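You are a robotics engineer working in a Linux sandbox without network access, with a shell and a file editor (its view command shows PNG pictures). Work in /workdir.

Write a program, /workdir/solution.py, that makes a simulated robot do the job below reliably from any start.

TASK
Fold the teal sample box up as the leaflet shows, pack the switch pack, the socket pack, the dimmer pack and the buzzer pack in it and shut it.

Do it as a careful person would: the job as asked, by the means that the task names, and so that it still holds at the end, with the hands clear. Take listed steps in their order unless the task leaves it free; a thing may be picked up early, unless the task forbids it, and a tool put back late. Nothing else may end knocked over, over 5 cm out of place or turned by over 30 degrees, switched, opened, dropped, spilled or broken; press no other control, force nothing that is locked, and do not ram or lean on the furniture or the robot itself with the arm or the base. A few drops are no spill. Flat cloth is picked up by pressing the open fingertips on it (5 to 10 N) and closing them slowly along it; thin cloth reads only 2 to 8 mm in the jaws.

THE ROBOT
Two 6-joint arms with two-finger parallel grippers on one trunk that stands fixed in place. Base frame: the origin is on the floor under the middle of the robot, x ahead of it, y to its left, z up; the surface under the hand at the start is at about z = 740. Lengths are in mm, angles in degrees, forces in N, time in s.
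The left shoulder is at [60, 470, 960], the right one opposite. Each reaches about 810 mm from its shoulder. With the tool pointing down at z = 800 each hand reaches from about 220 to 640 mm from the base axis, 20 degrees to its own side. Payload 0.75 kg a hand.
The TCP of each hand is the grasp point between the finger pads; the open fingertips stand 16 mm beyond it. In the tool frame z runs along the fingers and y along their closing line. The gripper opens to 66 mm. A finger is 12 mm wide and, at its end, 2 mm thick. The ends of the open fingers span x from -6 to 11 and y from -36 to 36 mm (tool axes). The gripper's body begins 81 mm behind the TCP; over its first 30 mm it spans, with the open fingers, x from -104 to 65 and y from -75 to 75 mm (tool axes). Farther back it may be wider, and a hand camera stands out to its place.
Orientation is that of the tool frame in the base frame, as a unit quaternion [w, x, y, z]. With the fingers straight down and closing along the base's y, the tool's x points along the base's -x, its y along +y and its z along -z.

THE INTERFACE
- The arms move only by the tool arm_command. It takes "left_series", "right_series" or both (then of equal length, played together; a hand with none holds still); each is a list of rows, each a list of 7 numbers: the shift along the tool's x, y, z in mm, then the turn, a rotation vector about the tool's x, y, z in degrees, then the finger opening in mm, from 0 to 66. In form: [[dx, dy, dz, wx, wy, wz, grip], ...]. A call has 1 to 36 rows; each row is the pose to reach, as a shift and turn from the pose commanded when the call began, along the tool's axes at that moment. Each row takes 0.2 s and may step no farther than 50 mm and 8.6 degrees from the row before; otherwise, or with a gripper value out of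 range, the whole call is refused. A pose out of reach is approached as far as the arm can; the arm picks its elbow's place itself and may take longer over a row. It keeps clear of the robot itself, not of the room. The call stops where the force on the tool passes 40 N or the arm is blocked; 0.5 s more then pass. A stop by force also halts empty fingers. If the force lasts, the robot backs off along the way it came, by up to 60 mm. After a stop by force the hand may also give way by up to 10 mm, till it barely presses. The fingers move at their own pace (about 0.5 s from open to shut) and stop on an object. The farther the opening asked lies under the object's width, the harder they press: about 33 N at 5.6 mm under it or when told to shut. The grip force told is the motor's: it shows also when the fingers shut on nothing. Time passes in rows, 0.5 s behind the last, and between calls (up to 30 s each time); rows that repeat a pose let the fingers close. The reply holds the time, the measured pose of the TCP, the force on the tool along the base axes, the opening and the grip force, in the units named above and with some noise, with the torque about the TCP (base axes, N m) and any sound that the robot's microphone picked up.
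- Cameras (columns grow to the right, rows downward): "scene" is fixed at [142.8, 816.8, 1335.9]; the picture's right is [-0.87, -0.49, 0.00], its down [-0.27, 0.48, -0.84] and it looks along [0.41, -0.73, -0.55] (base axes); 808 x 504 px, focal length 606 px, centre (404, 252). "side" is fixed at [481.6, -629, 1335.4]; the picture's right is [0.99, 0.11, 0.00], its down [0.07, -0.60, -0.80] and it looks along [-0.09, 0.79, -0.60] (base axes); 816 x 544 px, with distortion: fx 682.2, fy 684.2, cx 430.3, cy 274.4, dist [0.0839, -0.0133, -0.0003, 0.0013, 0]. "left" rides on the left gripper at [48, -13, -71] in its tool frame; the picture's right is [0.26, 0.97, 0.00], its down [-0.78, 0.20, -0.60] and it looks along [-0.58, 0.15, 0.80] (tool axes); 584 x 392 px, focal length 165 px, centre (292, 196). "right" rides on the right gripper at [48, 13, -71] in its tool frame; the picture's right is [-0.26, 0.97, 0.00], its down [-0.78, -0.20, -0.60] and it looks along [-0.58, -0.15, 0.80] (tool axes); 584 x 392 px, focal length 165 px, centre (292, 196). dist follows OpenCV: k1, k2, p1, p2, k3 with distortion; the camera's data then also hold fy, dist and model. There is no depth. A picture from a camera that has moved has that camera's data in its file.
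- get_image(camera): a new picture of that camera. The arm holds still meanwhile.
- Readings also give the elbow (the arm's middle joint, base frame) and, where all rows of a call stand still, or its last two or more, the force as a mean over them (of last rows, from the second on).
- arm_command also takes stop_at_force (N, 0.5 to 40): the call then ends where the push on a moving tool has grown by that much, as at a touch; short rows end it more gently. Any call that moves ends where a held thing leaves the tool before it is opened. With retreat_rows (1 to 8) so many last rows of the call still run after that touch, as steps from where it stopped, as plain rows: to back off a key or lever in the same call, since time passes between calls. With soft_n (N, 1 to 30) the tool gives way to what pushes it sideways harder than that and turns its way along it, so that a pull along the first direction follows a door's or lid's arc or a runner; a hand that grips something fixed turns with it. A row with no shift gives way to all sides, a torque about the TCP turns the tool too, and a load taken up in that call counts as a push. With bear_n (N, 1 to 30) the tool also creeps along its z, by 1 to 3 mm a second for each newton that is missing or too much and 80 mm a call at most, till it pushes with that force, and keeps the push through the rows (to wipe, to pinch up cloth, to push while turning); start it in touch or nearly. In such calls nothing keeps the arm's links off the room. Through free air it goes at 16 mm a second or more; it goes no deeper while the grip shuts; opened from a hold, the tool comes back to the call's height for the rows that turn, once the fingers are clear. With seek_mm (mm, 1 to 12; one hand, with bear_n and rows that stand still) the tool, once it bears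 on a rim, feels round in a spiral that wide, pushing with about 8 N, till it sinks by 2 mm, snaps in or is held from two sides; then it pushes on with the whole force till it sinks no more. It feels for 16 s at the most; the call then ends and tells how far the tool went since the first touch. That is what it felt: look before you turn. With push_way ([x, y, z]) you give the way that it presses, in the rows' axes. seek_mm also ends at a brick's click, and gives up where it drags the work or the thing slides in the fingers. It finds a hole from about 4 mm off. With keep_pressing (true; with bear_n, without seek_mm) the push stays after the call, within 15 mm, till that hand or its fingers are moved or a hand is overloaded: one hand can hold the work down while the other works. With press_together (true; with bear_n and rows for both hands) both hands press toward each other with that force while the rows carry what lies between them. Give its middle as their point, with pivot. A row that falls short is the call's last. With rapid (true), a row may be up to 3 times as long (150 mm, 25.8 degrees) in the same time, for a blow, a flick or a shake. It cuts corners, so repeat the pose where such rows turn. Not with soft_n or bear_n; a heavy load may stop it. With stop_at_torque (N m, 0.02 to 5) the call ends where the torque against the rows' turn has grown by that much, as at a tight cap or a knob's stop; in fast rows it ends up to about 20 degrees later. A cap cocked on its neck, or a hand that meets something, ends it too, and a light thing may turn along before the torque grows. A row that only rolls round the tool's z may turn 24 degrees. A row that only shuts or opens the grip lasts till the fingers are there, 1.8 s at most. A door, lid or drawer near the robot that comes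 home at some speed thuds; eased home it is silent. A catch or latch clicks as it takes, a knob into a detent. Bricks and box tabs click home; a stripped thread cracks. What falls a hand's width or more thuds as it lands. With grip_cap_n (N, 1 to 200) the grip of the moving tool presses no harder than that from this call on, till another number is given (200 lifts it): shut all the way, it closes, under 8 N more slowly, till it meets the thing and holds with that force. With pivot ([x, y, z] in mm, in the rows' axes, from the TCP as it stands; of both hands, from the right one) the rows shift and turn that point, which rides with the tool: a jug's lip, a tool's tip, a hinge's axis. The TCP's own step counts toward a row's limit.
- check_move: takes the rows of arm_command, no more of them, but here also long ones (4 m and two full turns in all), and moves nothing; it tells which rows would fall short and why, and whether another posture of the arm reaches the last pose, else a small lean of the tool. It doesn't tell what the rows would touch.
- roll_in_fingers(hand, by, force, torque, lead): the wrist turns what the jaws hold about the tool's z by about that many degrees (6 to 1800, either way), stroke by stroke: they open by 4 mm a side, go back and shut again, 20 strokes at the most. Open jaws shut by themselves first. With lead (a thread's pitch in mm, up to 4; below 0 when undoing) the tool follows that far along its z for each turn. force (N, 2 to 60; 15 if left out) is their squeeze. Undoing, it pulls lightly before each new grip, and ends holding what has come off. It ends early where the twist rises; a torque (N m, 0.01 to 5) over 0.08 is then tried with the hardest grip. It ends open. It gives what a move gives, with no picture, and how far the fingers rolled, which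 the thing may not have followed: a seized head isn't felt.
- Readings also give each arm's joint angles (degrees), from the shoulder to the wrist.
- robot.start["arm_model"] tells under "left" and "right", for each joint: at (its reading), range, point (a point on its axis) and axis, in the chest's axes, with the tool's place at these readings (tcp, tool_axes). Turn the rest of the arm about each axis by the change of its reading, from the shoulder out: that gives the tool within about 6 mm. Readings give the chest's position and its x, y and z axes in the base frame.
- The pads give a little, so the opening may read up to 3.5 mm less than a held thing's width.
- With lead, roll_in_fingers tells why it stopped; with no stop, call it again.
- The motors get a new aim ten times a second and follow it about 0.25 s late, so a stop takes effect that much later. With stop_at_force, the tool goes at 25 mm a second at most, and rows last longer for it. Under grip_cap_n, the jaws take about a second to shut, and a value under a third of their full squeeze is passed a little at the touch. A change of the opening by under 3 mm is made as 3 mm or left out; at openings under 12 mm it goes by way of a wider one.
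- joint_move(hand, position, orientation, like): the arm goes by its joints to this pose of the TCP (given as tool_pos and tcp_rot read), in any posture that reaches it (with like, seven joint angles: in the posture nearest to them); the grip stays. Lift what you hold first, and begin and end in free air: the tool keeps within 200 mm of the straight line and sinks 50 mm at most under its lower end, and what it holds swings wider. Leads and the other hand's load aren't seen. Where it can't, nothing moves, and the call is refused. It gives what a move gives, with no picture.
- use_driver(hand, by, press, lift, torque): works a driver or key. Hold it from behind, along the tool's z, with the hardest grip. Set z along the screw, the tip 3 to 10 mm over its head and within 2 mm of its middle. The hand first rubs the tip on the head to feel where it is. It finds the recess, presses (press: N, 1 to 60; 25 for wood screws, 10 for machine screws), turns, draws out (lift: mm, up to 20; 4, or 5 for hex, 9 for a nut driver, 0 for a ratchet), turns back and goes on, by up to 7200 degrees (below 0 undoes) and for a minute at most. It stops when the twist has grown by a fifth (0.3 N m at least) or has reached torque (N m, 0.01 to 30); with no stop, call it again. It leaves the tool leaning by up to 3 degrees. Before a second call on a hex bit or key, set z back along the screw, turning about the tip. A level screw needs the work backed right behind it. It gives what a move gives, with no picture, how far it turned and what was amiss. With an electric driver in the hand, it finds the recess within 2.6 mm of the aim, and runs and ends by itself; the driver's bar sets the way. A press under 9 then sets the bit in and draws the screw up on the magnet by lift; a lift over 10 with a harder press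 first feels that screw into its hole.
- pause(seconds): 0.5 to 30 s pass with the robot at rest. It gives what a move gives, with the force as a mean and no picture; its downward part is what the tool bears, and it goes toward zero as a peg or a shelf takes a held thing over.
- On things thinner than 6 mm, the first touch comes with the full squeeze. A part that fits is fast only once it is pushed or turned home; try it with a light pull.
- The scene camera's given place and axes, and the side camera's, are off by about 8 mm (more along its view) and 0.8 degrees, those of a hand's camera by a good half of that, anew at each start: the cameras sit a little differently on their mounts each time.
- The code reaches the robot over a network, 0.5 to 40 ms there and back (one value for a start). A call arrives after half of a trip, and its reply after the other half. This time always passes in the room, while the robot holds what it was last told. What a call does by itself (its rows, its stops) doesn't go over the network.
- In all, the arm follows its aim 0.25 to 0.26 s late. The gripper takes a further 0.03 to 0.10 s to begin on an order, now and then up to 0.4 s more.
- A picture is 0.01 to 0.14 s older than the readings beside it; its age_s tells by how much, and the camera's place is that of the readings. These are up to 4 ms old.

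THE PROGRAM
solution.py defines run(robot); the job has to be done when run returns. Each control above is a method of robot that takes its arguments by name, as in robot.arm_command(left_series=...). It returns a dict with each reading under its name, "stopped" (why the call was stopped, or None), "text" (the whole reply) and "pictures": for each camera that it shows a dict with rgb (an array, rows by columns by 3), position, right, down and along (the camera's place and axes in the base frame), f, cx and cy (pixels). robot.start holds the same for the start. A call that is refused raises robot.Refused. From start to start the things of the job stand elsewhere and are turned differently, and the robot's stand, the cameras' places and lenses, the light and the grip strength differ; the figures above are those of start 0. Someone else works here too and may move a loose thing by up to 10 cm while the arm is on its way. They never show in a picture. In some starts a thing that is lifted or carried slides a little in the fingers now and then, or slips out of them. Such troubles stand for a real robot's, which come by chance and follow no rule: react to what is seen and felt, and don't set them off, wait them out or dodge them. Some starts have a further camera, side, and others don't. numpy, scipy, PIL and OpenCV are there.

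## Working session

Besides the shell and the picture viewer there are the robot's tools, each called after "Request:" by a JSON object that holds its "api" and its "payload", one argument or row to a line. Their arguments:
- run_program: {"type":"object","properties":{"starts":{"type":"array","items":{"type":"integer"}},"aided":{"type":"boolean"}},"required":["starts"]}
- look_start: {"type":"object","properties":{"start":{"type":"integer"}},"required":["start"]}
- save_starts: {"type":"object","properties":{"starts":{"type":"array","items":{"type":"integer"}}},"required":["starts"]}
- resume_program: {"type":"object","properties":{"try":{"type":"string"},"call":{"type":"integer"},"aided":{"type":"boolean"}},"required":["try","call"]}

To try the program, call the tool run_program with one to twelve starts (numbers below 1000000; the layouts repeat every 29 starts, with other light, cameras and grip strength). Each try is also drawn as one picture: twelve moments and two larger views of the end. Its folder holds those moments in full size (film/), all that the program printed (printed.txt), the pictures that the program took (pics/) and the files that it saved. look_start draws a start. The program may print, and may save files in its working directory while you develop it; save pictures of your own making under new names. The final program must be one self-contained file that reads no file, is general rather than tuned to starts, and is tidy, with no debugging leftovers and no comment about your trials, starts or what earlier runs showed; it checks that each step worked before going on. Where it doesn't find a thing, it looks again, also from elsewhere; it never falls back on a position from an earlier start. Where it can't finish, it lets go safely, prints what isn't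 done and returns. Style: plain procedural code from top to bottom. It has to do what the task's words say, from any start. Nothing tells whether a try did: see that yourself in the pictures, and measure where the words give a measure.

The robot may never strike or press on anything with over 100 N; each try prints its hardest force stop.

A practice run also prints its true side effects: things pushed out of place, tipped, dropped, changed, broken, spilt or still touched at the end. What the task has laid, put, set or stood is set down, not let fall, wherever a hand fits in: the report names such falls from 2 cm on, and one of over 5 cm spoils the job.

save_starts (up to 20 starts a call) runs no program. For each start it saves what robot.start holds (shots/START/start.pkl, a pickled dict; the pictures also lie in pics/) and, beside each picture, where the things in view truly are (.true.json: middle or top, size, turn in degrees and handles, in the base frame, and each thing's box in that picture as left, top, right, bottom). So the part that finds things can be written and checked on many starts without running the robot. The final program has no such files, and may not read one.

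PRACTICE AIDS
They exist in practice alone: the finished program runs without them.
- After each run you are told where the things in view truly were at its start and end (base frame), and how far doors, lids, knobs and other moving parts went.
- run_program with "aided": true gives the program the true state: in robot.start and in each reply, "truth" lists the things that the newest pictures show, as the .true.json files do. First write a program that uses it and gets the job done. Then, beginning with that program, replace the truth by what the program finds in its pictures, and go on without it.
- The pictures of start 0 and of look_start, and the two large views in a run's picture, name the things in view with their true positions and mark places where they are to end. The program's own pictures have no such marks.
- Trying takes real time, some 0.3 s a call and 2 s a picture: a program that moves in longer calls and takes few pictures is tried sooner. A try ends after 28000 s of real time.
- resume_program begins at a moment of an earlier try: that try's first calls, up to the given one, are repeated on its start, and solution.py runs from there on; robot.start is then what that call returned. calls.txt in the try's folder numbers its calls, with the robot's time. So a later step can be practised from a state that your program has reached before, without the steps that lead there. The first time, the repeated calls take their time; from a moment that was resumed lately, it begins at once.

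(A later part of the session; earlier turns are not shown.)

```bash
cd /workdir/src; cat b_move.py; cat z_dev.py; cat h_main.py
```

```text
# ---------------------------------------------------------------- moving

GIVE = 0.0573 / np.radians([200, 220, 220, 60, 100, 20])  # degrees that each joint yields to a load


def slack_at(q):
    """From how far to how far friction and the arm's weight leave each joint off its command."""
    shoulder = 0.86 + 1.1 * sin(q[1] + 11) + 0.83 * sin(q[1] + q[2])
    return np.array([[-.14, .1, -.1, -.17, -.27, -.22], [.14, shoulder, .8, .17, .27, .22]])


def joints_at(hand, q, p, R, doubt):
    """Joint angles near q, by about this doubt, that bring the tool to a pose."""
    p0, R0 = forward(hand, q)
    weights = 1 / np.repeat([0.12, 0.06], 3)
    J, miss = jacobian(hand, q) * weights[:, None], np.r_[p - p0, log_rot(R @ R0.T)]
    return q + np.linalg.solve(J.T @ J + np.eye(6) / doubt ** 2, J.T @ (miss * weights))


def joint_reading(reply, hand):
    """The joint angles, made finer with the tool's pose that was read beside them."""
    R = Rotation.from_quat(np.roll(reply[hand + "_tcp_rot"], -1)).as_matrix()
    return joints_at(hand, np.delete(reply[hand + "_joint angles"], 2), reply[hand + "_tool_pos"], R, 0.035)


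def rest_at(hand, q, sagged=True):
    S[hand].update(read=q, at=q, wanted=q, command=q - sagged * slack_at(q).mean(0), load=0)


def wanted(hand):
    """The pose that the hand was last sent to."""
    return *forward(hand, S[hand]["wanted"] + S[hand]["offset"]), S[hand]["opening"]


def measured(hand):
    return *forward(hand, S[hand]["read"] + S[hand]["offset"]), S["reply"][hand + "_width"]


def tip_of(pose, finger=0):
    return pose[0] + pose[1] @ (TIP + finger * pose[2] / 2 * EY)


def in_steps(hand, poses, step, turn):
    p, R, _ = wanted(hand)
    path = []
    for p1, R1, opening in poses:
        swing = log_rot(R.T @ R1)
        count = max(1, int(np.ceil(max(norm(p1 - p) / step, norm(swing) / turn) - 1e-6)))
        path += [(p + (p1 - p) * k, R @ exp_rot(swing * k), opening) for k in np.arange(1, count + 1) / count]
        p, R = p1, R1
    return path


def rows_for(hand, path, push):
    """The rows that make the soft arm follow a path and push with a force, and the state that they end in."""
    arm = S[hand]
    p0, R0 = forward(hand, arm["command"])
    q, slack = arm["at"], np.clip(arm["at"] - arm["command"] + arm["load"], *slack_at(arm["at"]))
    rows, load = [], np.zeros(6)
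    for p, R, opening in path:
        goal = np.clip(inverse(hand, p, R)[0] - arm["offset"], JOINT_LOW, JOINT_HIGH)
        low, high = slack_at(goal)
        slack, q = np.clip(slack - 12 * (goal - q) * (high - low), low, high), goal
        if push is not None:
            load = jacobian(hand, q, TIP)[:3].T @ push * GIVE
            slack = np.clip(slack - 4 * load * (high - low), low, high)
        p, R = forward(hand, q - slack + load)
        rows.append([*((p - p0) @ R0), *log_rot(R0.T @ R), float(np.clip(opening, 0, 66))])
    return np.array(rows), dict(wanted=q, at=q, command=q - slack + load, load=load, opening=rows[-1][6])


def go(hand, poses, push=None, hold=0, step=22, turn=5.5, touching=False, carrying=False, **options):
    """Move a hand through poses of the base frame. False if a force or, when carrying, a slip has ended the move."""
    path = in_steps(hand, poses, step, turn)
    path += path[-1:] * hold
    arm, calls = S[hand], 0
    while path and calls < 12:
        rows, end = rows_for(hand, path[:30], push)
        jumps = np.diff(np.vstack([np.zeros(7), rows]), axis=0)
        parts = np.ceil(np.maximum(norm(jumps[:, :3]) / 46, norm(jumps[:, 3:6]) / 8.2) + 1e-9).astype(int)
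        if parts.sum() > 36 and len(rows) > 1:
            count = max(1, (parts.cumsum() <= 36).sum())
            (rows, end), jumps, parts = rows_for(hand, path[:count], push), jumps[:count], parts[:count]
        series = [(row - jump * k / n * np.r_[np.ones(6), 0]).tolist()
                  for row, jump, n in zip(rows, jumps, parts) for k in range(n)[::-1]]
        reply = S["reply"] = S["robot"].arm_command(**{hand + "_series": series}, **options)
        S["clicks"] += len(re.findall(r"click", " ".join(re.findall(r"heard:.*", reply["text"]))))
        stop, calls, before = reply["stopped"] or "", calls + 1, arm["read"]
        for either in HANDS:
            S[either]["read"] = joint_reading(reply, either)
        if stop:
            reset = "measured one" in stop
            for either in HANDS if reset else [hand]:
                rest_at(either, S[either]["read"], sagged=not reset)
            row = int(re.search(r"row (\d+)|$", stop)[1] or 1)
            arm["opening"] = series[min(row, len(series)) - 1][6]
            if carrying or "left the tool" not in stop:
                return False
            path = path[min((parts.cumsum() < row).sum(), len(path) - 1):]
            continue
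        arm.update(end)
        if push is None and not touching:
            q, slack, (low, high) = arm["read"], end["wanted"] - end["command"], slack_at(end["wanted"])
            dragged = ((slack <= low + 1e-6) | (slack >= high - 1e-6)) & (np.abs(q - before) > 0.2)
            arm.update(at=q, command=np.where(dragged, end["command"] + 0.7 * np.clip(q - end["wanted"], -.5, .5),
                                              q - np.clip(q - end["command"], low, high)))
        path = path[len(rows):]
    return not path


def settle(hand, within=0.8):
    """Repeat the last pose till the fingertips are there."""
    for _ in range(3):
        if norm(tip_of(measured(hand)) - tip_of(wanted(hand))) < within:
            break
        go(hand, [wanted(hand)])


def width(hand):
    return S["reply"][hand + "_width"]




# ======== dev hooks
import sys,pickle,time,traceback
D=dict(n=0,last={},t0=time.process_time(),obs=[])
SHORT={'left side':'LS','right side':'RS','left front ear':'LF','right front ear':'RF','left back ear':'LB','right back ear':'RB','front wall':'FW','wall top':'WT','inner wall':'IW','back wall':'BW','lid':'LID','left wing':'LW','right wing':'RW','flap':'FL'}
LOG=open('log.txt','w',buffering=1)
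def f0(v): return ' '.join(f'{x:.0f}' for x in v)
def f1(v): return ' '.join(f'{x:.1f}' for x in v)
def tangles():
    T={t['name'].replace('teal sample box','').strip().replace('lid wing','wing').replace('lid flap','flap'):t for t in (D.get('truth') or [])}
    return T,{n:T[n]['now'] for n in SHORT if n in T and 'now' in T[n]}
def tline():
    T,A=tangles();out=[]
    if '' in T:
        b=T[''];k=f"{f0(b['centre'][:2])} y{b['yaw']:.0f} z{b['centre'][2]-740:.0f} t{b['tilt']}"
        if k!=D['last'].get('b'): D['last']['b']=k;out.append(k)
    for n,a in A.items():
        if abs(a-D['last'].get(n,0))>=1: D['last'][n]=a;out.append(f'{SHORT[n]}={a:.0f}')
    for n in PACK_COLOURS:
        if n in T:
            k=f"{f0(T[n]['centre'])} y{T[n]['yaw']:.0f} t{T[n]['tilt']}"
            if k!=D['last'].get(n): D['last'][n]=k;out.append(n[:3]+':'+k)
    return ' '.join(out)
def log(*a): print(f"{D['n']} t{S.get('reply',{}).get('time_s',0):.0f}",*a,file=LOG)
class Proxy:
    def __init__(s,r): s.r=r;s.start=r.start;s.Refused=r.Refused;D['truth']=r.start.get('truth')
    def __getattr__(s,k):
        def f(**a):
            r=getattr(s.r,k)(**a);D['n']+=1;D['truth']=r.get('truth') or D.get('truth');return r
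        return f
_go=go
def go(hand,poses,*a,**k):
    ok=_go(hand,poses,*a,**k);fr=sys._getframe(1);r=S['reply'];m=measured(hand)
    log(f"{fr.f_code.co_name}:{fr.f_lineno}",hand[0],'+['+f0(unplaced(tip_of(m,1),S['box']))+'] -['+f0(unplaced(tip_of(m,-1),S['box']))+']',f"e{norm(tip_of(m)-tip_of(wanted(hand))):.1f} w{m[2]:.1f} F{norm(np.array(r[hand+'_ft_force'])):.0f} |",tline(),*[l[:90] for l in r['text'].split('\n') if l and not re.match(r'(left|right)_|time_s|chest|stopped',l)],'' if ok else 'STOP '+str(r['stopped'])[:80])
    return ok
_track=track_box
def track_box(view,spot,unsure):
    f=_track(view,spot,unsure);A=tangles()[1]
    D['obs'].append(dict(n=D['n'],view={k:view[k] for k in('camera','rgb','dist','at','f','centre','axes','clear')},spot=spot,unsure=unsure,angles=dict(S['angles']),true=A,tb=tangles()[0].get('')))
    log(' track',view['camera'],f and f"d[{f1(f['spot']-S['box'])}] at {f1(f['spot'])} n{f['count']} s{f['share']:.2f} "+' '.join(f"{SHORT[n]}={f['angles'][n]:.0f}/{A.get(n,-1):.0f}"+(f"~{f['spread'][(9+NAMES.index(n),)*2]**.5:.1f}" if n in unsure else '') for n in SHORT if n in unsure or abs(f['angles'][n]-A.get(n,f['angles'][n]))>4))
    return f
_look=look
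def look(c):
    p=c in HANDS and measured(c)[0];v=_look(c)
    if c in HANDS and norm(measured(c)[0]-p)>.5: log(' crept',f1(measured(c)[0]-p))
    return v
def logged(name,show=lambda r:r):
    fn=globals()[name]
    def w(*a,**k):
        t=time.process_time();r=fn(*a,**k);log(' '+name,*[x for x in a if isinstance(x,str)],show(r),f'{time.process_time()-t:.1f}s');return r
    globals()[name]=w
np.set_printoptions(precision=1,suppress=True,linewidth=200)
logged('plan_for');logged('better_spot',lambda r:r and (r[0],[l[-1] for l in r[1]]));logged('best_carry');logged('free_path',lambda r:(len(r[0]),round(r[1],1)))
logged('arm_errors',lambda r:(round(r.cost),np.abs(r.fun).max().round(1),r.x[24:],r.x[:6],r.x[12:18]));logged('fit_blank',lambda f:f and (int(f['count']),round(f['share'],2)));logged('survey',lambda r:(S['packs'],S['leaflet'],S['edge']))
def mark(i): pickle.dump((D['n'],{k:v for k,v in S.items() if k not in('robot','rooms','reply')}|{'reply':{k:v for k,v in S['reply'].items() if k!='pictures'},'rooms':{}}),open(f'state_{i}.pkl','wb'))
def marking(name):
    fn=globals()[name]
    def w(*a,**k):
        D[name]=D.get(name,0)+1;mark(name+str(D[name]));return fn(*a,**k)
    globals()[name]=w
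for _n in ('roll_over','squeeze_shut','bring_lid_down'): marking(_n)
def marked(i,text,action):
    def w(*a):
        if i: mark(i)
        log('STEP',i,text);action(*a)
        print(f"{i}:{D['n']}/{S['reply'].get('time_s',0):.0f}s",end=' ')
    return w
STEPS=[(t,marked(i,t,f),a) for i,(t,f,a) in enumerate(STEPS)]
_run=run
def run(robot):
    global STEPS
    STEPS=STEPS[FIRST:LAST+1]
    if STATE:
        D['n'],s=min((pickle.loads(bytes.fromhex(x)) for x in STATE),key=lambda x:sum(norm(np.subtract(x[1]['reply'][h+'_tool_pos'],robot.start[h+'_tool_pos'])) for h in HANDS));S.update(s)
    if 'experiment' in globals(): STEPS=[('experiment',experiment,())]
    try: _run(Proxy(robot))
    except Exception as e: log(traceback.format_exc());print('CRASH',repr(e)[:100],[(f.name,f.lineno) for f in traceback.extract_tb(e.__traceback__)[-3:]])
    print(f"cpu {time.process_time()-D['t0']:.0f}",' '.join(f'{SHORT[n]}={a:.0f}' for n,a in tangles()[1].items()))
    for o in D['obs']: o['view']['rgb']=cv2.imencode('.png',o['view']['rgb'])[1];o['view']['clear']=cv2.imencode('.png',o['view']['clear'])[1]
    pickle.dump(D['obs'],open('obs.pkl','wb'))
# ---------------------------------------------------------------- the job

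WORK = [*SIDES, *EARS, "inner wall", "curl", "roll", "seat", "tip up", *LID_PARTS, "tip down", "pack", "lid"]
STEPS = [("find the things", look_round, ()), ("fold the sides up", fold_sides, ()),
         *((f"turn the {name} in", fold_ear, (name,)) for name in EARS),
         ("bend the wall top", curl_wall_top, ()), ("roll the front wall over", roll_front, ()),
         ("seat its tabs", seat_tabs, ()),
         ("fold the back wall up", fold_back_wall, ()), ("fold the lid's wings and flap", fold_lid_parts, ()),
         *((f"put the {name} in", pack_in, (name,)) for name in PACK_COLOURS), ("shut the lid", shut_lid, ())]


def hands_clear():
    """Open each hand where it is, lift it and take it out of the way."""
    S["holding"] = None
    for hand in HANDS:
        p, R, opening = measured(hand)
        if tip_of((p, R, opening))[2] < TABLE + 100:
            go(hand, [(p + height * EZ, R, min(opening + 12, 66)) for height in (1, 1, 1, 80)])
    for hand in HANDS:
        rest(hand)


def run(robot):
    S["robot"] = robot
    todo = list(STEPS)
    try:
        while todo:
            _, action, arguments = todo[0]
            action(*arguments)
            todo.pop(0)
    except (GiveUp, robot.Refused) as reason:
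        print(f"Stopped: {reason}. Not done: " + "; ".join(step[0] for step in todo) + ".")
    try:
        hands_clear()
    except (GiveUp, robot.Refused) as reason:
        print(f"The hands stay above the table: {reason}.")
```

```bash
cd /workdir/src; sed -n 330,476p g_skill.py; ls ../start0/pics; ls ../runs | tail -12
```

```text
        if not come_to(hand, front_pose(way, -170, 95, 36)):
            continue
        S["clicks"] = 0
        roll_over(hand, way)
        squeeze_shut(hand, way)
        rolled = {**dict(zip(FRONT, (90, 80, 100))), **dict.fromkeys(SIDES, 88), **dict.fromkeys(EARS[:2], 90)}
        see_box(hand, {"front wall": 8}, [rolled] + [dict(zip(FRONT, angles)) for angles in (
            (50, 35, 65), (75, 40, 85), (50, 35, 35))])
        if S["angles"]["front wall"] > 85 and S["angles"]["inner wall"] > 92:
            return
        see_box(hand, dict.fromkeys(FRONT[::2], 8))
    raise GiveUp("the front wall does not stay rolled over")


def seat_tabs():
    """Press on the rolled wall till the inner wall's tabs click into the floor."""
    for attempt in range(4):
        if S["clicks"] >= 2 or (S["clicks"] and attempt > 1):
            break
        hand, way, _ = plan_for("seat")
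        if come_to(hand, seat_pose(way, 45)):
            go(hand, [on_box(seat_pose(way, 6))])
            settle(hand, 1.2)
            for force in (10, 18 + 4 * attempt):
                go(hand, [on_box(seat_pose(way, 0))], push=-force * EZ, hold=1)
            go(hand, [on_box(seat_pose(way, 45))])
    if not S["clicks"]:
        raise GiveUp("the front wall's tabs do not click home")
    S["angles"].update({"wall top": 87, "inner wall": 93})


def tip_tray(step, angles):
    """Take the tray by its front wall, and tip it about the back wall's crease through these angles."""
    for _ in range(4):
        hand, way, _ = plan_for(step)
        if not come_to(hand, tip_up_pose(way, S["angles"]["floor"], 34, 70)):
            continue
        start = S["angles"]["floor"]
        go(hand, [on_box(tip_up_pose(way, start, 34, 50))])
        held = pinch(hand, tip_up_pose(way, start, 34), 11, 200)
        if held:
            for end in angles:
                arc = np.linspace(start, end, int(abs(end - start) / 4) + 2)[1:]
                go(hand, [on_box(shifted(tip_up_pose(way, a), -3 * EZ * (end > start))) for a in arc], touching=True)
                start = end
        go(hand, [on_box(tip_up_pose(way, start, 34, height)) for height in (0, 0, 0, 45, 75)])
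        back = max(S["angles"]["back wall"], 33 * held)
        see_box(hand, guesses=[{"floor": 0, "back wall": back}] + [
            {"floor": a, "back wall": a} for a in (26, 34, 42) if start > 0])
        if held:
            return
    raise GiveUp("the tray cannot be tipped")


def fold_back_wall():
    """Crease the back wall by tipping the tray up, and leave the tray tipped so that the lid lies on the table."""
    make_room(["tip up", *LID_PARTS, "tip down"], 5)
    stay = roomy_steps(LID_PARTS, S["box"], ENOUGH)[0] == 3
    tip_tray("tip up", (96, 38 if stay else 0))
    if not stay:
        make_room(["tip down", *LID_PARTS], 4)
        tip_tray("tip down", (38,))
    if S["angles"]["back wall"] < 20:
        raise GiveUp("the back wall does not stay up")


def fold_lid_parts():
    for name in LID_PARTS:
        if S["angles"]["back wall"] - S["angles"]["floor"] > 12:
            tip_tray("tip down", (38,))
        fold_panel(name)
    if S["angles"]["floor"] > 5:
        tip_tray("tip down", (0,))


# ---------------------------------------------------------------- packing and shutting

def lies_in_box(hand, name):
    """Whether the pack is seen on the box's floor."""
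    found = find_pack(look(hand), name, CARD)
    return found is not None and (np.abs(unplaced(placed([0, 0, 0], found[1]), S["box"])[:2]) < [60, 45]).all()


def pack_in(name):
    """Put a pack in the box, by way of a spot on the table if no hand reaches both."""
    place = PACK_PLACES[list(PACK_COLOURS).index(name)]
    if len(S["loose"]) == len(PACK_COLOURS):
        make_room(["pack", "lid"], 2)
    for _ in range(8):
        goals = np.array([[*placed([*place, 0], S["box"])[:2], S["box"][2] + turn] for turn in (0, 180)])
        move, floor = best_carry(name, goals, BOX_GRIPS), CARD
        if move is None:
            spots = free_spots(name)
            onward = np.max([np.where(grip_scores(hand, BOX_GRIPS, goals, name).max(0) > 0,
                                      grip_scores(hand, BOX_GRIPS, spots, name), -99).max(1) for hand in HANDS], 0)
            move, floor = best_carry(name, spots[onward > 14], TABLE_GRIPS, -onward[onward > 14]), 0
        if move is None:
            raise GiveUp(f"no hand reaches the {name}")
        done = carry(name, *move, floor)
        if done is None or (done and floor):
            if lies_in_box(move[0], name) or done:
                S["loose"].remove(name)
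                del S["packs"][name]
                return
            look_for_pack(name)
    raise GiveUp(f"the {name} cannot be taken")


def bring_lid_down(hand, way, helper):
    """Swing the lid over, guide its flap in behind the front wall, press it home and come off it gently."""
    other, back, lid = OTHER[hand], S["angles"]["back wall"] - 9, max(S["angles"]["lid"] - 5, 0)
    go(hand, [on_box(shifted(lid_pose(way, back, lid), [0, 40, 0]))])
    go(hand, [on_box(lid_pose(way, a, lid)) for a in np.linspace(back, 90, 12)]
       + [on_box(lid_pose(way, 90, a)) for a in np.linspace(lid, 55, 11)], touching=True)
    S["holding"] = None
    go(other, [on_box(guide_pose(helper, *point)) for point in ((-69, 62), (-105, 85))])
    go(hand, [on_box(corner_pose(way, 37))], touching=True)
    go(other, [on_box(guide_pose(helper, -95, 80))])
    go(other, [on_box(guide_pose(helper, -48, 80))], touching=True)
    for tilt, point in ((33, (-50, 73)), (29, (-52, 66)), (25, (-53, 62))):
        go(other, [on_box(guide_pose(helper, *point))], touching=True)
        go(hand, [on_box(corner_pose(way, tilt))], touching=True)
    go(other, [on_box(guide_pose(helper, *point)) for point in ((-100, 75), (-130, 110))])
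    go(hand, [on_box(corner_pose(way, 13))], hold=2, touching=True)
    go(hand, [on_box(lid_top_pose(way, 51.5, 5))], hold=2, touching=True)
    go(hand, [on_box(lid_top_pose(way, z, 0)) for z in (53, 54.5, 56, 58, 61, 65, 70) for _ in range(2)], touching=True)
    go(hand, [on_box(lid_top_pose(way, 140, 0))])


def shut_lid():
    for _ in range(5):
        hand, way, helper = plan_for("lid")
        make_way(hand, guide_pose(helper, -66.5, 55))
        if not hold_down(OTHER[hand], helper, lambda height: guide_pose(helper, -66.5, 54.3 + height), 14):
            continue
        behind = lid_pose(way, S["angles"]["back wall"] - 9, max(S["angles"]["lid"] - 5, 0))
        if not come_to(hand, shifted(behind, [0, 40, 95])):
            continue
        bring_lid_down(hand, way, helper)
        S["angles"].update({"back wall": 88, "lid": 92, "flap": 88})
        see_box(hand, guesses=[{}] + [{"back wall": back, "lid": lid, "flap": 75}
                                      for back in (50, 65, 80) for lid in (45, 60)])
        if S["angles"]["back wall"] + S["angles"]["lid"] > 174:
            return
    raise GiveUp("the lid does not stay shut")


000_left.json
000_left.png
000_right.json
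000_right.png
000_scene.json
000_scene.png
000_side.json
000_side.png
048_start22
048_start6
049_start16
049_start6
050_start1
050_start16
050_start22
050_start6
051_start16
051_start22
051_start6
052_start6
```

View /workdir/start0/pics/000_side.png

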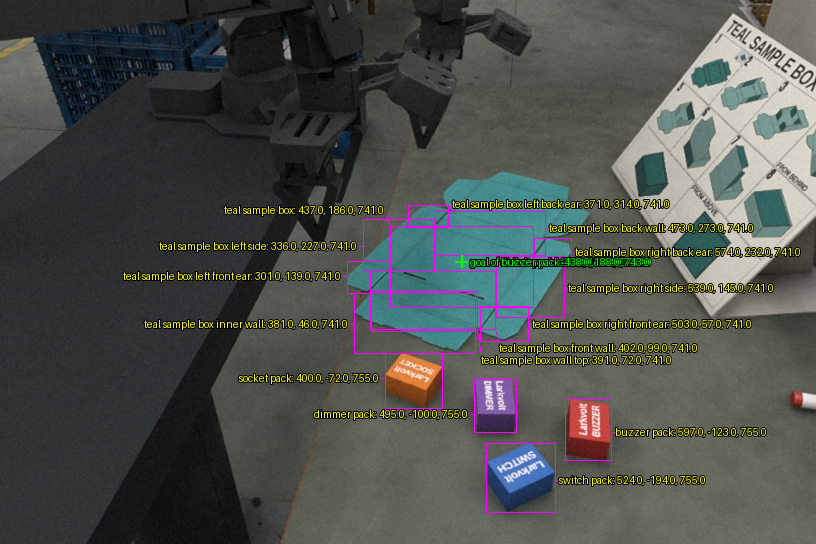

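```bash
cd /workdir/src; cat lg.sh; for s in 6 22; do echo == $s; grep -n "STEP" ../runs/050_start$s/log.txt | tail -3; awk '/STEP 6/{f=1} f' ../runs/050_start$s/log.txt | grep -v "travel\|free_path\|settle\|plan_for\|crept" | sed 's/joints allow.*//' | cut -c1-170 | tail -42; done
```

```text
#!/bin/bash
# lg.sh run from to [extra filter]
awk -v a=$2 -v b=$3 '$1+0>=a && $1+0<=b' /workdir/runs/$1*/log.txt | grep -v "free_path\|crept\|settle:${4:+\|$4}" | sed 's/np.float64//g;s/ 0\.[0-9]s$//;s/ t[0-9]* / /;s/  */ /g;s/ | *$//' | cut -c1-${W:-150}
== 6
344:256 t435 STEP 5 turn the right back ear in
357:266 t463 STEP 6 roll the front wall over
448:343 t563 STEP 7 seat its tabs
319 t536 follow:330 r +[-0 -42 73] -[9 -80 48] e9.3 w46.7 F9 | WT=46 
320 t537 follow:330 r +[-0 -38 67] -[8 -76 42] e10.3 w46.7 F19 | LS=82 LF=98 RF=98 FW=91 WT=53 IW=17 
321 t538 follow:330 r +[-0 -35 57] -[8 -75 35] e10.0 w46.4 F24 | LS=83 WT=54 IW=36 
322 t539 let_up:1282 l +[-10 40 73] -[-10 40 73] e2.8 w0.0 F10 |  
323 t540 follow:330 r +[3 -32 49] -[8 -72 33] e13.0 w43.5 F23 | 322 139 y15 z1 t0 LF=96 RF=96 WT=48 IW=57 
324 t541 follow:330 r +[2 -32 47] -[8 -72 31] e11.2 w43.7 F22 | LF=94 RF=94 WT=51 IW=58 
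325 t542 follow:330 r +[1 -37 42] -[4 -73 32] e13.1 w38.2 F19 | 321 139 y15 z1 t0 LS=85 RS=85 LF=92 RF=92 FW=89 WT=56 IW=66 
326 t542 follow:330 r +[-1 -34 38] -[2 -71 28] e9.3 w38.2 F21 | LF=94 RF=94 FW=91 WT=57 IW=67 
327 t544 follow:330 r +[-1 -39 28] -[0 -71 24] e8.4 w32.2 F23 | 320 141 y15 z1 t0 LS=86 RS=86 LF=89 RF=89 FW=88 WT=59 IW=84 
329 t546 follow:330 r +[-3 -47 18] -[-3 -70 16] e4.3 w22.9 F24 | 319 140 y15 z1 t0 FW=89 IW=101 
330 t547 follow:330 r +[-1 -51 22] -[-0 -74 21] e2.5 w23.4 F9 | 322 136 y16 z5 t1 WT=58 
331 t548 follow:330 r +[0 -56 32] -[0 -70 31] e13.4 w14.2 F29 | 323 140 y16 z13 t4 LS=88 RS=88 WT=60 IW=111 
333 t550 follow:330 r +[2 -56 24] -[2 -70 23] e13.0 w14.1 F28 | 324 140 y16 z6 t3 IW=112 BW=1 
334 t552 squeeze_shut:1738 r +[2 -49 47] -[2 -69 47] e7.5 w19.4 F14 | 323 140 y16 z23 t6 WT=53 IW=110 
335 t554 squeeze_shut:1739 r +[3 -59 46] -[3 -67 46] e6.8 w8.2 F28 | 324 143 y16 z28 t1 FW=90 WT=60 IW=119 BW=-2 
336 t555 squeeze_shut:1741 r +[5 -58 42] -[5 -66 42] e15.1 w8.2 F7 | 326 145 y16 z24 t0 
337 t556 squeeze_shut:1741 r +[5 -59 35] -[5 -67 35] e13.7 w8.2 F6 | 326 144 y16 z17 t0 
338 t557 squeeze_shut:1741 r +[5 -58 31] -[5 -66 30] e14.8 w8.2 F6 | 326 145 y16 z13 t0 
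339 t558 squeeze_shut:1746 r +[4 -61 34] -[4 -69 34] e5.6 w8.2 F12 | 326 142 y16 z16 t1 
340 t560 squeeze_shut:1747 r +[-4 -52 75] -[-3 -86 76] e20.9 w34.4 F21 | 323 124 y16 z27 t8 FW=83 WT=39 IW=86 BW=2 
341 t560  track right None
341 t560  track right None
343 t563  track right d[-5.0 -15.7 -1.0] at 316.1 123.6 15.1 n107 s0.57 LS=88/81 RS=79/84 LF=90/84 RF=90/85 FW=90/52 IW=100/70
343 t563  track right None
343 t563 STEP 7 seat its tabs
346 t572  track left d[-0.0 9.3 0.5] at 316.1 132.9 15.5 n52 s0.67 LS=86/81 RS=78/84 LF=89/84 RF=90/85 FW=92/52 WT=80/34 IW=100/70
347 t572 seat_tabs:1780 l +[24 -66 66] -[-26 -66 65] e6.0 w49.8 F7 | IW=76 
351 t576 seat_tabs:1783 l +[25 -63 54] -[-25 -63 54] e2.0 w50.2 F23 | 322 127 y16 z1 t0 LS=90 RS=90 LF=88 RF=88 FW=53 WT=33 IW=89 
352 t577 seat_tabs:1783 l +[25 -62 54] -[-25 -62 54] e2.1 w50.2 F33 | WT=31 IW=91 
353 t578 seat_tabs:1784 l +[28 -63 93] -[-22 -63 93] e7.1 w49.8 F8 | 322 127 y16 z2 t0 LS=81 RS=84 LF=84 RF=85 WT=34 IW=70 
354 t579 seat_tabs:1780 l +[27 -64 63] -[-23 -64 63] e3.1 w49.8 F11 | LS=83 FW=48 WT=36 IW=79 
358 t582 seat_tabs:1783 l +[26 -63 55] -[-24 -62 55] e2.3 w49.6 F32 | LS=91 RS=91 LF=88 RF=88 FW=48 IW=88 
359 t583 seat_tabs:1783 l +[26 -63 55] -[-24 -62 55] e0.0 w49.9 F3 | WT=32 IW=92 STOP stopped in row 2 (left hand): the force on the tool passed its limit at 45 N (th
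360 t584 seat_tabs:1784 l +[26 -68 106] -[-24 -68 106] e7.6 w49.8 F9 | LS=81 RS=84 LF=84 RF=85 FW=49 WT=34 IW=70 
361 t586 seat_tabs:1780 l +[27 -67 66] -[-23 -68 66] e7.2 w49.8 F8 | FW=46 IW=76 
365 t589 seat_tabs:1783 l +[25 -64 55] -[-25 -64 55] e0.9 w49.4 F29 | 321 127 y15 z2 t0 LS=90 RS=91 LF=89 RF=88 FW=46 WT=37 IW=87 
366 t590 seat_tabs:1783 l +[25 -64 55] -[-25 -64 55] e0.0 w49.6 F5 | WT=33 IW=90 STOP stopped in row 2 (left hand): the force on the tool passed its limit at 45 N (th
367 t591 seat_tabs:1784 l +[27 -65 107] -[-23 -65 107] e8.2 w49.8 F9 | LS=81 RS=84 LF=84 RF=85 FW=49 IW=70 
368 t592 seat_tabs:1780 l +[23 -67 67] -[-26 -67 66] e7.2 w49.8 F8 | FW=47 WT=35 IW=76 
372 t595 seat_tabs:1783 l +[25 -65 55] -[-25 -65 55] e0.9 w50.1 F27 | LS=90 RS=91 LF=89 RF=88 WT=37 IW=87 
373 t596 seat_tabs:1783 l +[25 -65 55] -[-25 -65 55] e0.0 w49.9 F3 | LF=90 RF=89 WT=33 IW=91 STOP stopped in row 2 (left hand): the force on the tool passed its limit at 
374 t597 seat_tabs:1784 l +[27 -67 105] -[-23 -67 105] e6.6 w49.8 F9 | LS=81 RS=84 LF=84 RF=85 FW=48 WT=34 IW=70 
== 22
363:284 t471 STEP 5 turn the right back ear in
386:303 t519 STEP 6 roll the front wall over
458:366 t605 STEP 7 seat its tabs
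338 t567 let_up:1282 l +[5 44 74] -[5 44 74] e1.7 w0.0 F9 | IW=42 
339 t568 follow:330 r +[2 -31 55] -[5 -70 38] e18.5 w42.9 F29 | 331 130 y0 z1 t0 WT=44 IW=47 
340 t569 follow:330 r +[2 -31 55] -[5 -70 38] e18.3 w42.9 F25 |  
341 t570 follow:330 r +[2 -31 53] -[4 -69 42] e25.3 w40.0 F33 | 331 131 y0 z1 t0 LS=82 RS=83 RF=106 WT=38 IW=58 
342 t571 follow:330 r +[2 -31 53] -[4 -69 42] e25.1 w39.4 F34 |  
343 t572 follow:330 r +[3 -32 51] -[5 -67 45] e32.1 w35.1 F37 | 332 133 y0 z1 t0 LF=102 RF=104 WT=28 IW=75 
344 t573 follow:330 r +[4 -32 51] -[5 -67 44] e31.9 w35.1 F22 | RS=84 FW=92 
345 t574 follow:330 r +[3 -45 28] -[3 -70 26] e15.8 w24.9 F12 | 332 134 y0 z1 t0 LS=86 RS=86 LF=90 RF=90 FW=89 WT=46 IW=106 
346 t575 follow:330 r +[1 -46 23] -[1 -71 22] e10.9 w24.9 F31 | 331 133 y0 z1 t0 IW=108 
347 t576 follow:330 r +[-0 -56 21] -[-0 -73 21] e9.8 w16.2 F12 | 330 129 y0 z2 t0 LS=87 RS=87 WT=51 IW=115 
348 t577 squeeze_shut:1738 r +[-0 -53 30] -[-0 -75 30] e11.0 w22.0 F7 | 330 126 y0 z9 t2 WT=44 IW=114 
349 t580 squeeze_shut:1739 r +[1 -65 31] -[1 -73 31] e10.5 w8.1 F34 | 331 128 y0 z13 t1 FW=91 WT=58 IW=122 
350 t581 squeeze_shut:1741 r +[2 -63 26] -[2 -71 26] e3.0 w8.1 F5 | 332 131 y0 z8 t1 
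351 t582 squeeze_shut:1741 r +[1 -63 21] -[1 -71 21] e2.4 w8.1 F8 | 332 131 y0 z3 t1 
352 t583 squeeze_shut:1741 r +[2 -63 20] -[2 -71 20] e3.6 w8.1 F11 | 332 131 y0 z2 t1 
353 t583 squeeze_shut:1746 r +[2 -63 20] -[2 -71 20] e2.2 w8.1 F33 |  
354 t585 squeeze_shut:1747 r +[-1 -47 88] -[-1 -81 88] e7.1 w34.2 F8 | 329 116 y0 z49 t12 FW=86 WT=41 IW=94 BW=2 
355 t585  track right None
355 t585  track right None
357 t588  track right None
357 t588  track right None
361 t595  track right None
361 t595  track right None
366 t605  track right d[-6.7 2.3 -0.6] at 331.7 120.6 0.4 n117 s0.85 FW=90/53 WT=80/31 IW=100/70
366 t605 STEP 7 seat its tabs
369 t613  track left d[0.8 5.6 -0.1] at 332.5 126.3 0.3 n60 s0.70 FW=92/53 WT=80/31 IW=100/70
370 t614 seat_tabs:1780 l +[25 -65 63] -[-25 -65 62] e2.5 w50.5 F11 | 329 120 y0 z1 t0 FW=51 WT=34 IW=79 
374 t617 seat_tabs:1783 l +[25 -63 53] -[-25 -63 53] e1.8 w50.2 F27 | 329 120 y0 z2 t0 LS=90 RS=90 LF=89 RF=90 IW=90 
375 t619 seat_tabs:1783 l +[25 -63 54] -[-25 -63 54] e0.0 w50.2 F4 | WT=30 IW=92 STOP stopped in row 2 (left hand): the force on the tool passed its limit at 41 N (th
376 t620 seat_tabs:1784 l +[27 -66 105] -[-24 -66 105] e6.4 w50.5 F8 | LS=81 RS=82 LF=86 RF=87 WT=32 IW=70 
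377 t621 seat_tabs:1780 l +[26 -68 67] -[-25 -68 67] e8.0 w50.5 F6 | FW=50 IW=75 
381 t624 seat_tabs:1783 l +[26 -63 54] -[-25 -63 54] e1.9 w50.2 F25 | LS=90 RS=90 LF=90 RF=90 IW=89 
382 t625 seat_tabs:1783 l +[26 -63 54] -[-25 -63 54] e0.0 w50.5 F5 | 329 120 y0 z2 t0 WT=30 IW=92 STOP stopped in row 2 (left hand): the force on the tool passed its limi
383 t626 seat_tabs:1784 l +[26 -66 106] -[-24 -66 105] e6.8 w50.5 F9 | LS=81 RS=82 LF=86 RF=87 FW=52 WT=32 IW=70 
384 t627 seat_tabs:1780 l +[26 -68 67] -[-24 -68 67] e7.8 w50.5 F7 | FW=50 IW=75 
388 t630 seat_tabs:1783 l +[25 -63 54] -[-26 -63 54] e1.9 w50.2 F24 | LS=90 RS=90 LF=91 RF=91 FW=52 IW=89 
389 t631 seat_tabs:1783 l +[25 -62 54] -[-26 -63 54] e0.0 w50.2 F5 | 329 120 y0 z2 t0 LF=92 RF=92 WT=29 IW=93 STOP stopped in row 2 (left hand): the force on the tool pas
390 t632 seat_tabs:1784 l +[27 -67 105] -[-24 -67 104] e6.1 w50.5 F9 | LS=81 RS=82 LF=86 RF=87 WT=31 IW=70 
391 t633 seat_tabs:1780 l +[27 -68 67] -[-24 -68 67] e7.7 w50.5 F7 | FW=51 IW=75 
395 t636 seat_tabs:1783 l +[25 -62 54] -[-25 -62 54] e2.7 w50.5 F22 | LS=90 RS=90 LF=89 RF=89 FW=52 IW=88 
396 t637 seat_tabs:1783 l +[25 -62 54] -[-25 -62 54] e0.0 w50.2 F4 | 329 120 y0 z2 t0 RF=90 WT=29 IW=93 STOP stopped in row 2 (left hand): the force on the tool passed it
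397 t638 seat_tabs:1784 l +[26 -67 106] -[-25 -67 105] e7.0 w50.5 F8 | LS=81 RS=82 LF=86 RF=87 WT=32 IW=70 
```

```bash
cd /workdir/src; for s in 1 16; do echo == $s; awk '/STEP 6/{f=1} /STEP 7/{f=0} f' ../runs/050_start$s/log.txt | grep -v "travel\|free_path\|settle\|plan_for\|crept\|track" | sed 's/joints allow.*//' | cut -c1-150 | tail -36; done; for s in 6 22; do echo == $s; awk '/STEP 6/{f=1} /STEP 7/{f=0} f' ../runs/050_start$s/log.txt | grep "follow\|roll" | cut -c1-150 | head -14; done
```

```text
== 1
365 t625 lever:1659 l +[-1 -109 90] -[-0 -175 90] e1.9 w65.8 F7 | 376 187 y19 z2 t0 
366 t625  better_spot ([], [array([320., 120.,  15.])]) 2.4s
369 t632 slide_box:1553 l +[104 -1 72] -[68 -1 72] e4.1 w36.0 F6 |  
370 t634 pinch:1478 l +[103 -1 18] -[67 -1 18] e1.0 w36.0 F6 |  
371 t635 pinch:1480 l +[85 0 16] -[83 0 16] e2.4 w1.9 F9 | 377 187 y18 z2 t0 RS=90 
372 t638 slide_box:1555 l +[17 -52 18] -[15 -52 18] e1.5 w1.8 F15 | 327 122 y14 z3 t1 
373 t640 slide_box:1559 l +[102 2 90] -[72 2 90] e3.9 w29.8 F8 | 327 122 y14 z2 t0 RS=82 
377 t645 hold_down:1604 l +[-23 16 9] -[-23 15 9] e2.2 w0.5 F11 |  
380 t647 hold_down:1607 l +[-27 20 2] -[-27 20 2] e5.8 w0.0 F22 | 327 122 y14 z1 t0 
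383 t652 roll_over:1726 r +[31 -188 6] -[31 -188 6] e2.6 w0.0 F11 |  
387 t657 roll_over:1728 r +[34 -84 88] -[34 -84 88] e7.2 w0.0 F20 | FW=57 WT=48 IW=11 
388 t658 follow:330 r +[32 -64 88] -[39 -97 68] e3.3 w39.1 F8 | FW=75 WT=42 IW=8 
389 t658 follow:330 r +[32 -63 87] -[39 -97 67] e5.3 w39.0 F7 |  
390 t660 follow:330 r +[31 -50 81] -[39 -85 58] e5.6 w43.1 F18 | LF=92 RF=90 FW=87 
391 t661 follow:330 r +[30 -41 76] -[39 -79 51] e7.0 w46.4 F18 | LS=79 LF=99 RF=97 FW=91 WT=45 IW=10 
392 t662 follow:330 r +[30 -36 68] -[39 -75 44] e8.7 w46.2 F22 | LS=81 LF=102 RF=99 WT=52 IW=18 
393 t662 follow:330 r +[30 -35 66] -[39 -74 42] e8.8 w46.3 F10 | IW=22 
394 t663 follow:330 r +[30 -34 57] -[38 -75 35] e9.5 w46.2 F24 | LS=83 RF=98 WT=50 IW=40 
395 t665 let_up:1282 l +[-19 28 76] -[-19 28 76] e1.4 w0.5 F14 |  
396 t666 follow:330 r +[32 -33 52] -[38 -72 36] e15.1 w43.4 F27 | 327 123 y14 z1 t0 LS=84 RS=83 WT=47 IW=52 
397 t666 follow:330 r +[33 -33 49] -[38 -73 33] e12.9 w43.4 F17 | LF=100 RF=97 WT=44 IW=61 
398 t668 follow:330 r +[29 -35 35] -[33 -73 25] e6.9 w39.4 F21 | 327 124 y14 z1 t0 RS=85 LF=91 RF=91 FW=89 WT=46 IW=84 
399 t668 follow:330 r +[28 -35 34] -[32 -73 25] e3.9 w39.4 F7 | LF=89 RF=89 FW=87 
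400 t669 follow:330 r +[30 -40 32] -[31 -70 27] e6.5 w30.6 F24 | 326 126 y15 z1 t0 LS=85 FW=88 WT=44 IW=95 
401 t671 follow:330 r +[29 -37 29] -[31 -71 24] e5.8 w33.7 F9 | WT=46 IW=94 
403 t673 follow:330 r +[27 -46 20] -[28 -71 18] e3.8 w24.2 F26 | 325 125 y15 z1 t0 LS=86 RS=86 WT=48 IW=110 
404 t674 follow:330 r +[30 -49 26] -[30 -73 25] e5.1 w24.5 F3 | 328 122 y15 z6 t1 
406 t676 follow:330 r +[33 -54 30] -[33 -68 30] e14.5 w14.5 F15 | 331 127 y15 z9 t3 LS=88 RS=88 FW=90 WT=50 IW=119 BW=1 
407 t677 follow:330 r +[31 -56 22] -[31 -70 22] e11.4 w14.5 F28 | 329 126 y14 z3 t1 
408 t679 squeeze_shut:1738 r +[30 -49 47] -[31 -69 47] e7.1 w19.7 F10 | 329 126 y14 z21 t5 WT=44 IW=117 
409 t681 squeeze_shut:1739 r +[31 -59 46] -[31 -67 46] e5.6 w8.0 F20 | 329 129 y14 z28 t2 WT=58 IW=121 BW=-2 
410 t682 squeeze_shut:1741 r +[34 -59 40] -[34 -67 40] e13.0 w8.0 F4 | 331 130 y14 z22 t2 
411 t683 squeeze_shut:1741 r +[34 -58 34] -[34 -66 34] e12.7 w8.0 F5 | 331 131 y14 z16 t2 
412 t684 squeeze_shut:1741 r +[33 -59 28] -[33 -67 28] e11.5 w8.0 F9 | 331 130 y14 z10 t2 
413 t685 squeeze_shut:1746 r +[32 -62 29] -[32 -70 29] e2.0 w8.0 F4 | 329 127 y14 z10 t1 
414 t687 squeeze_shut:1747 r +[27 -53 78] -[27 -87 79] e17.9 w34.0 F22 | 327 119 y15 z2 t0 LS=82 RS=83 LF=87 RF=88 FW=55 WT=32 IW=73 BW=0 
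== 16
334 t573 carry:1499 r +[-21 -220 14] -[13 -262 14] e4.0 w53.6 F6 |  
335 t574 carry:1502 r +[-18 -230 11] -[8 -261 11] e1.9 w40.7 F6 | swi:312 -123 755 y-141 t0 
336 t575 carry:1510 r +[-18 -230 25] -[8 -261 25] e1.6 w40.7 F10 | swi:312 -123 769 y-141 t0 
338 t577 carry:1519 r +[-8 -257 21] -[12 -292 21] e1.8 w40.7 F12 | swi:319 -153 765 y-150 t0 
339 t578 carry:1520 r +[-11 -260 11] -[10 -295 11] e3.1 w40.7 F12 | swi:317 -155 755 y-150 t0 
340 t579 carry:1521 r +[-13 -256 8] -[13 -299 9] e4.3 w50.8 F5 |  
341 t580 carry:1522 r +[-11 -254 82] -[15 -298 82] e1.1 w50.8 F8 |  
344 t586 hold_down:1604 l +[25 24 9] -[25 24 9] e2.0 w0.0 F13 | RB=73 
347 t588 hold_down:1607 l +[23 29 5] -[23 29 5] e4.3 w0.0 F23 | 319 121 y0 z1 t0 RB=68 
350 t593 roll_over:1726 r +[-30 -188 5] -[-30 -188 5] e1.9 w0.0 F12 |  
353 t597 roll_over:1728 r +[-29 -80 89] -[-29 -80 89] e2.1 w0.0 F16 | FW=66 WT=12 IW=32 
354 t598 follow:330 r +[-29 -62 88] -[-29 -95 68] e2.5 w38.9 F13 | FW=80 WT=11 IW=31 
355 t599 follow:330 r +[-29 -50 80] -[-30 -85 55] e1.9 w43.2 F10 | LF=91 RF=90 FW=90 
356 t600 follow:330 r +[-30 -41 74] -[-30 -79 47] e2.6 w46.1 F17 | LF=105 RF=115 FW=94 WT=17 IW=38 
357 t600 follow:330 r +[-29 -36 67] -[-29 -74 42] e5.2 w46.4 F17 | LF=109 RF=124 WT=26 IW=40 
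358 t601 follow:330 r +[-30 -36 67] -[-30 -74 41] e6.8 w46.4 F10 | RS=80 LF=107 RF=122 WT=27 IW=42 
359 t602 follow:330 r +[-29 -34 64] -[-29 -74 41] e13.3 w45.7 F30 | RF=123 IW=46 
360 t603 follow:330 r +[-29 -33 62] -[-29 -72 40] e16.4 w45.0 F31 | 319 121 y-1 z1 t0 LF=108 FW=94 WT=28 IW=48 
361 t604 let_up:1282 l +[30 41 78] -[30 41 78] e2.5 w0.0 F14 | 320 123 y-1 z1 t0 LS=78 LF=110 RF=122 RB=71 WT=29 IW=51 
362 t605 follow:330 r +[-28 -29 59] -[-28 -68 41] e22.9 w42.8 F32 | 320 124 y-1 z1 t0 RF=120 IW=53 
363 t606 follow:330 r +[-28 -29 59] -[-28 -69 41] e22.2 w43.6 F14 | LS=79 LF=111 RF=119 IW=54 
364 t606 follow:330 r +[-28 -29 57] -[-28 -66 45] e29.2 w38.5 F37 | LS=80 RF=110 WT=30 IW=59 
365 t607 follow:330 r +[-28 -29 56] -[-28 -66 45] e28.9 w38.9 F27 | 321 124 y-1 z1 t0 
366 t609 follow:330 r +[-28 -30 55] -[-28 -64 49] e36.8 w34.6 F35 | 321 125 y-1 z1 t0 FW=93 WT=28 IW=64 
367 t609 follow:330 r +[-28 -30 55] -[-28 -64 48] e36.6 w34.6 F35 | LS=81 RS=81 
368 t611 follow:330 r +[-28 -32 54] -[-28 -64 50] e41.8 w32.0 F35 | LF=109 RF=107 WT=17 IW=80 
369 t611 follow:330 r +[-28 -33 54] -[-28 -64 50] e41.5 w31.7 F25 | WT=14 IW=84 
370 t613 follow:330 r +[-28 -36 53] -[-28 -64 51] e44.1 w28.4 F32 | LS=83 RS=82 LF=107 RF=105 WT=10 IW=91 
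371 t613 follow:330 r +[-27 -36 53] -[-28 -64 51] e43.9 w28.1 F22 | FW=92 WT=7 IW=94 
372 t615 squeeze_shut:1738 r +[-28 -46 56] -[-28 -68 55] e15.5 w22.0 F23 | 320 125 y-1 z1 t0 LS=80 RS=81 LF=89 RF=90 FW=87 WT=20 IW=82 
373 t618 squeeze_shut:1739 r +[-28 -60 59] -[-28 -60 59] e19.2 w0.0 F22 | 320 127 y-1 z2 t0 IW=68 
374 t619 squeeze_shut:1741 r +[-27 -56 58] -[-27 -56 58] e32.0 w0.0 F28 | 320 127 y-1 z1 t0 LF=95 RF=96 FW=91 WT=27 IW=66 
375 t620 squeeze_shut:1741 r +[-27 -55 58] -[-27 -55 58] e37.6 w0.0 F33 | LF=96 RF=98 WT=32 IW=60 
376 t621 squeeze_shut:1741 r +[-27 -54 58] -[-27 -54 58] e42.4 w0.0 F37 | LF=97 RF=99 WT=36 IW=55 
377 t622 squeeze_shut:1746 r +[-25 -62 68] -[-25 -62 68] e12.3 w0.0 F19 | 322 134 y-1 z2 t0 LF=86 RF=90 FW=70 WT=18 IW=53 
378 t623 squeeze_shut:1747 r +[-29 -47 89] -[-29 -81 89] e6.1 w33.8 F7 | 321 143 y-2 z2 t0 LS=79 FW=60 
== 6
266 t463 STEP 6 roll the front wall over
301 t516  plan_for roll ('right', (1, 0, -20), ((-25, 30, 3.0), 45, 25, 90)) 2.5s
310 t526 roll_over:1726 r +[-1 -191 5] -[-1 -191 5] e1.4 w0.0 F15 |  
313 t531 roll_over:1728 r +[4 -81 89] -[4 -81 89] e5.1 w0.0 F19 | 321 139 y15 z1 t0 FW=55 WT=47 IW=12 
314 t532 follow:330 r +[4 -60 89] -[11 -93 69] e5.3 w39.0 F8 | LS=80 LF=85 RF=86 FW=72 WT=45 IW=11 
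315 t533 follow:330 r +[2 -64 84] -[9 -97 65] e5.3 w38.9 F19 |  
316 t533 follow:330 r +[0 -50 84] -[9 -85 61] e7.0 w43.0 F17 | RS=83 LF=88 RF=88 FW=82 WT=42 IW=10 
317 t534 follow:330 r +[0 -46 83] -[9 -81 59] e9.0 w43.0 F7 | FW=84 
318 t535 follow:330 r +[-0 -40 76] -[9 -78 51] e10.6 w46.6 F11 | LF=94 RF=92 FW=89 WT=45 IW=14 
319 t536 follow:330 r +[-0 -42 73] -[9 -80 48] e9.3 w46.7 F9 | WT=46 
320 t537 follow:330 r +[-0 -38 67] -[8 -76 42] e10.3 w46.7 F19 | LS=82 LF=98 RF=98 FW=91 WT=53 IW=17 
321 t538 follow:330 r +[-0 -35 57] -[8 -75 35] e10.0 w46.4 F24 | LS=83 WT=54 IW=36 
323 t540 follow:330 r +[3 -32 49] -[8 -72 33] e13.0 w43.5 F23 | 322 139 y15 z1 t0 LF=96 RF=96 WT=48 IW=57 
324 t541 follow:330 r +[2 -32 47] -[8 -72 31] e11.2 w43.7 F22 | LF=94 RF=94 WT=51 IW=58 
== 22
303 t519 STEP 6 roll the front wall over
318 t543  plan_for roll ('right', (1, 0, -10), ((0, 30, 3.0), 75, 25, 90)) 0.0s
327 t555 roll_over:1726 r +[2 -190 4] -[2 -190 4] e2.4 w0.0 F13 |  
330 t559 roll_over:1728 r +[2 -81 90] -[2 -81 90] e3.3 w0.0 F21 | FW=68 WT=16 IW=26 
331 t560 follow:330 r +[0 -62 87] -[4 -95 67] e0.9 w38.9 F14 | LF=88 FW=81 
332 t561 follow:330 r +[2 -49 84] -[7 -85 60] e5.3 w43.2 F17 | LF=92 RF=92 FW=91 WT=15 IW=24 
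333 t562 follow:330 r +[1 -49 82] -[5 -84 57] e6.4 w43.2 F9 | WT=17 IW=26 
334 t563 follow:330 r +[1 -41 74] -[5 -79 48] e7.0 w46.1 F18 | LF=105 RF=106 FW=92 WT=24 IW=32 
335 t564 follow:330 r +[1 -37 67] -[5 -75 41] e8.6 w46.4 F18 | WT=37 IW=33 
336 t565 follow:330 r +[1 -34 60] -[5 -73 37] e11.9 w45.8 F26 | RF=108 WT=46 IW=37 
337 t566 follow:330 r +[1 -33 58] -[5 -73 35] e12.3 w46.1 F11 | IW=41 
339 t568 follow:330 r +[2 -31 55] -[5 -70 38] e18.5 w42.9 F29 | 331 130 y0 z1 t0 WT=44 IW=47 
340 t569 follow:330 r +[2 -31 55] -[5 -70 38] e18.3 w42.9 F25 |  
341 t570 follow:330 r +[2 -31 53] -[4 -69 42] e25.3 w40.0 F33 | 331 131 y0 z1 t0 LS=82 RS=83 RF=106 WT=38 IW=58 
```

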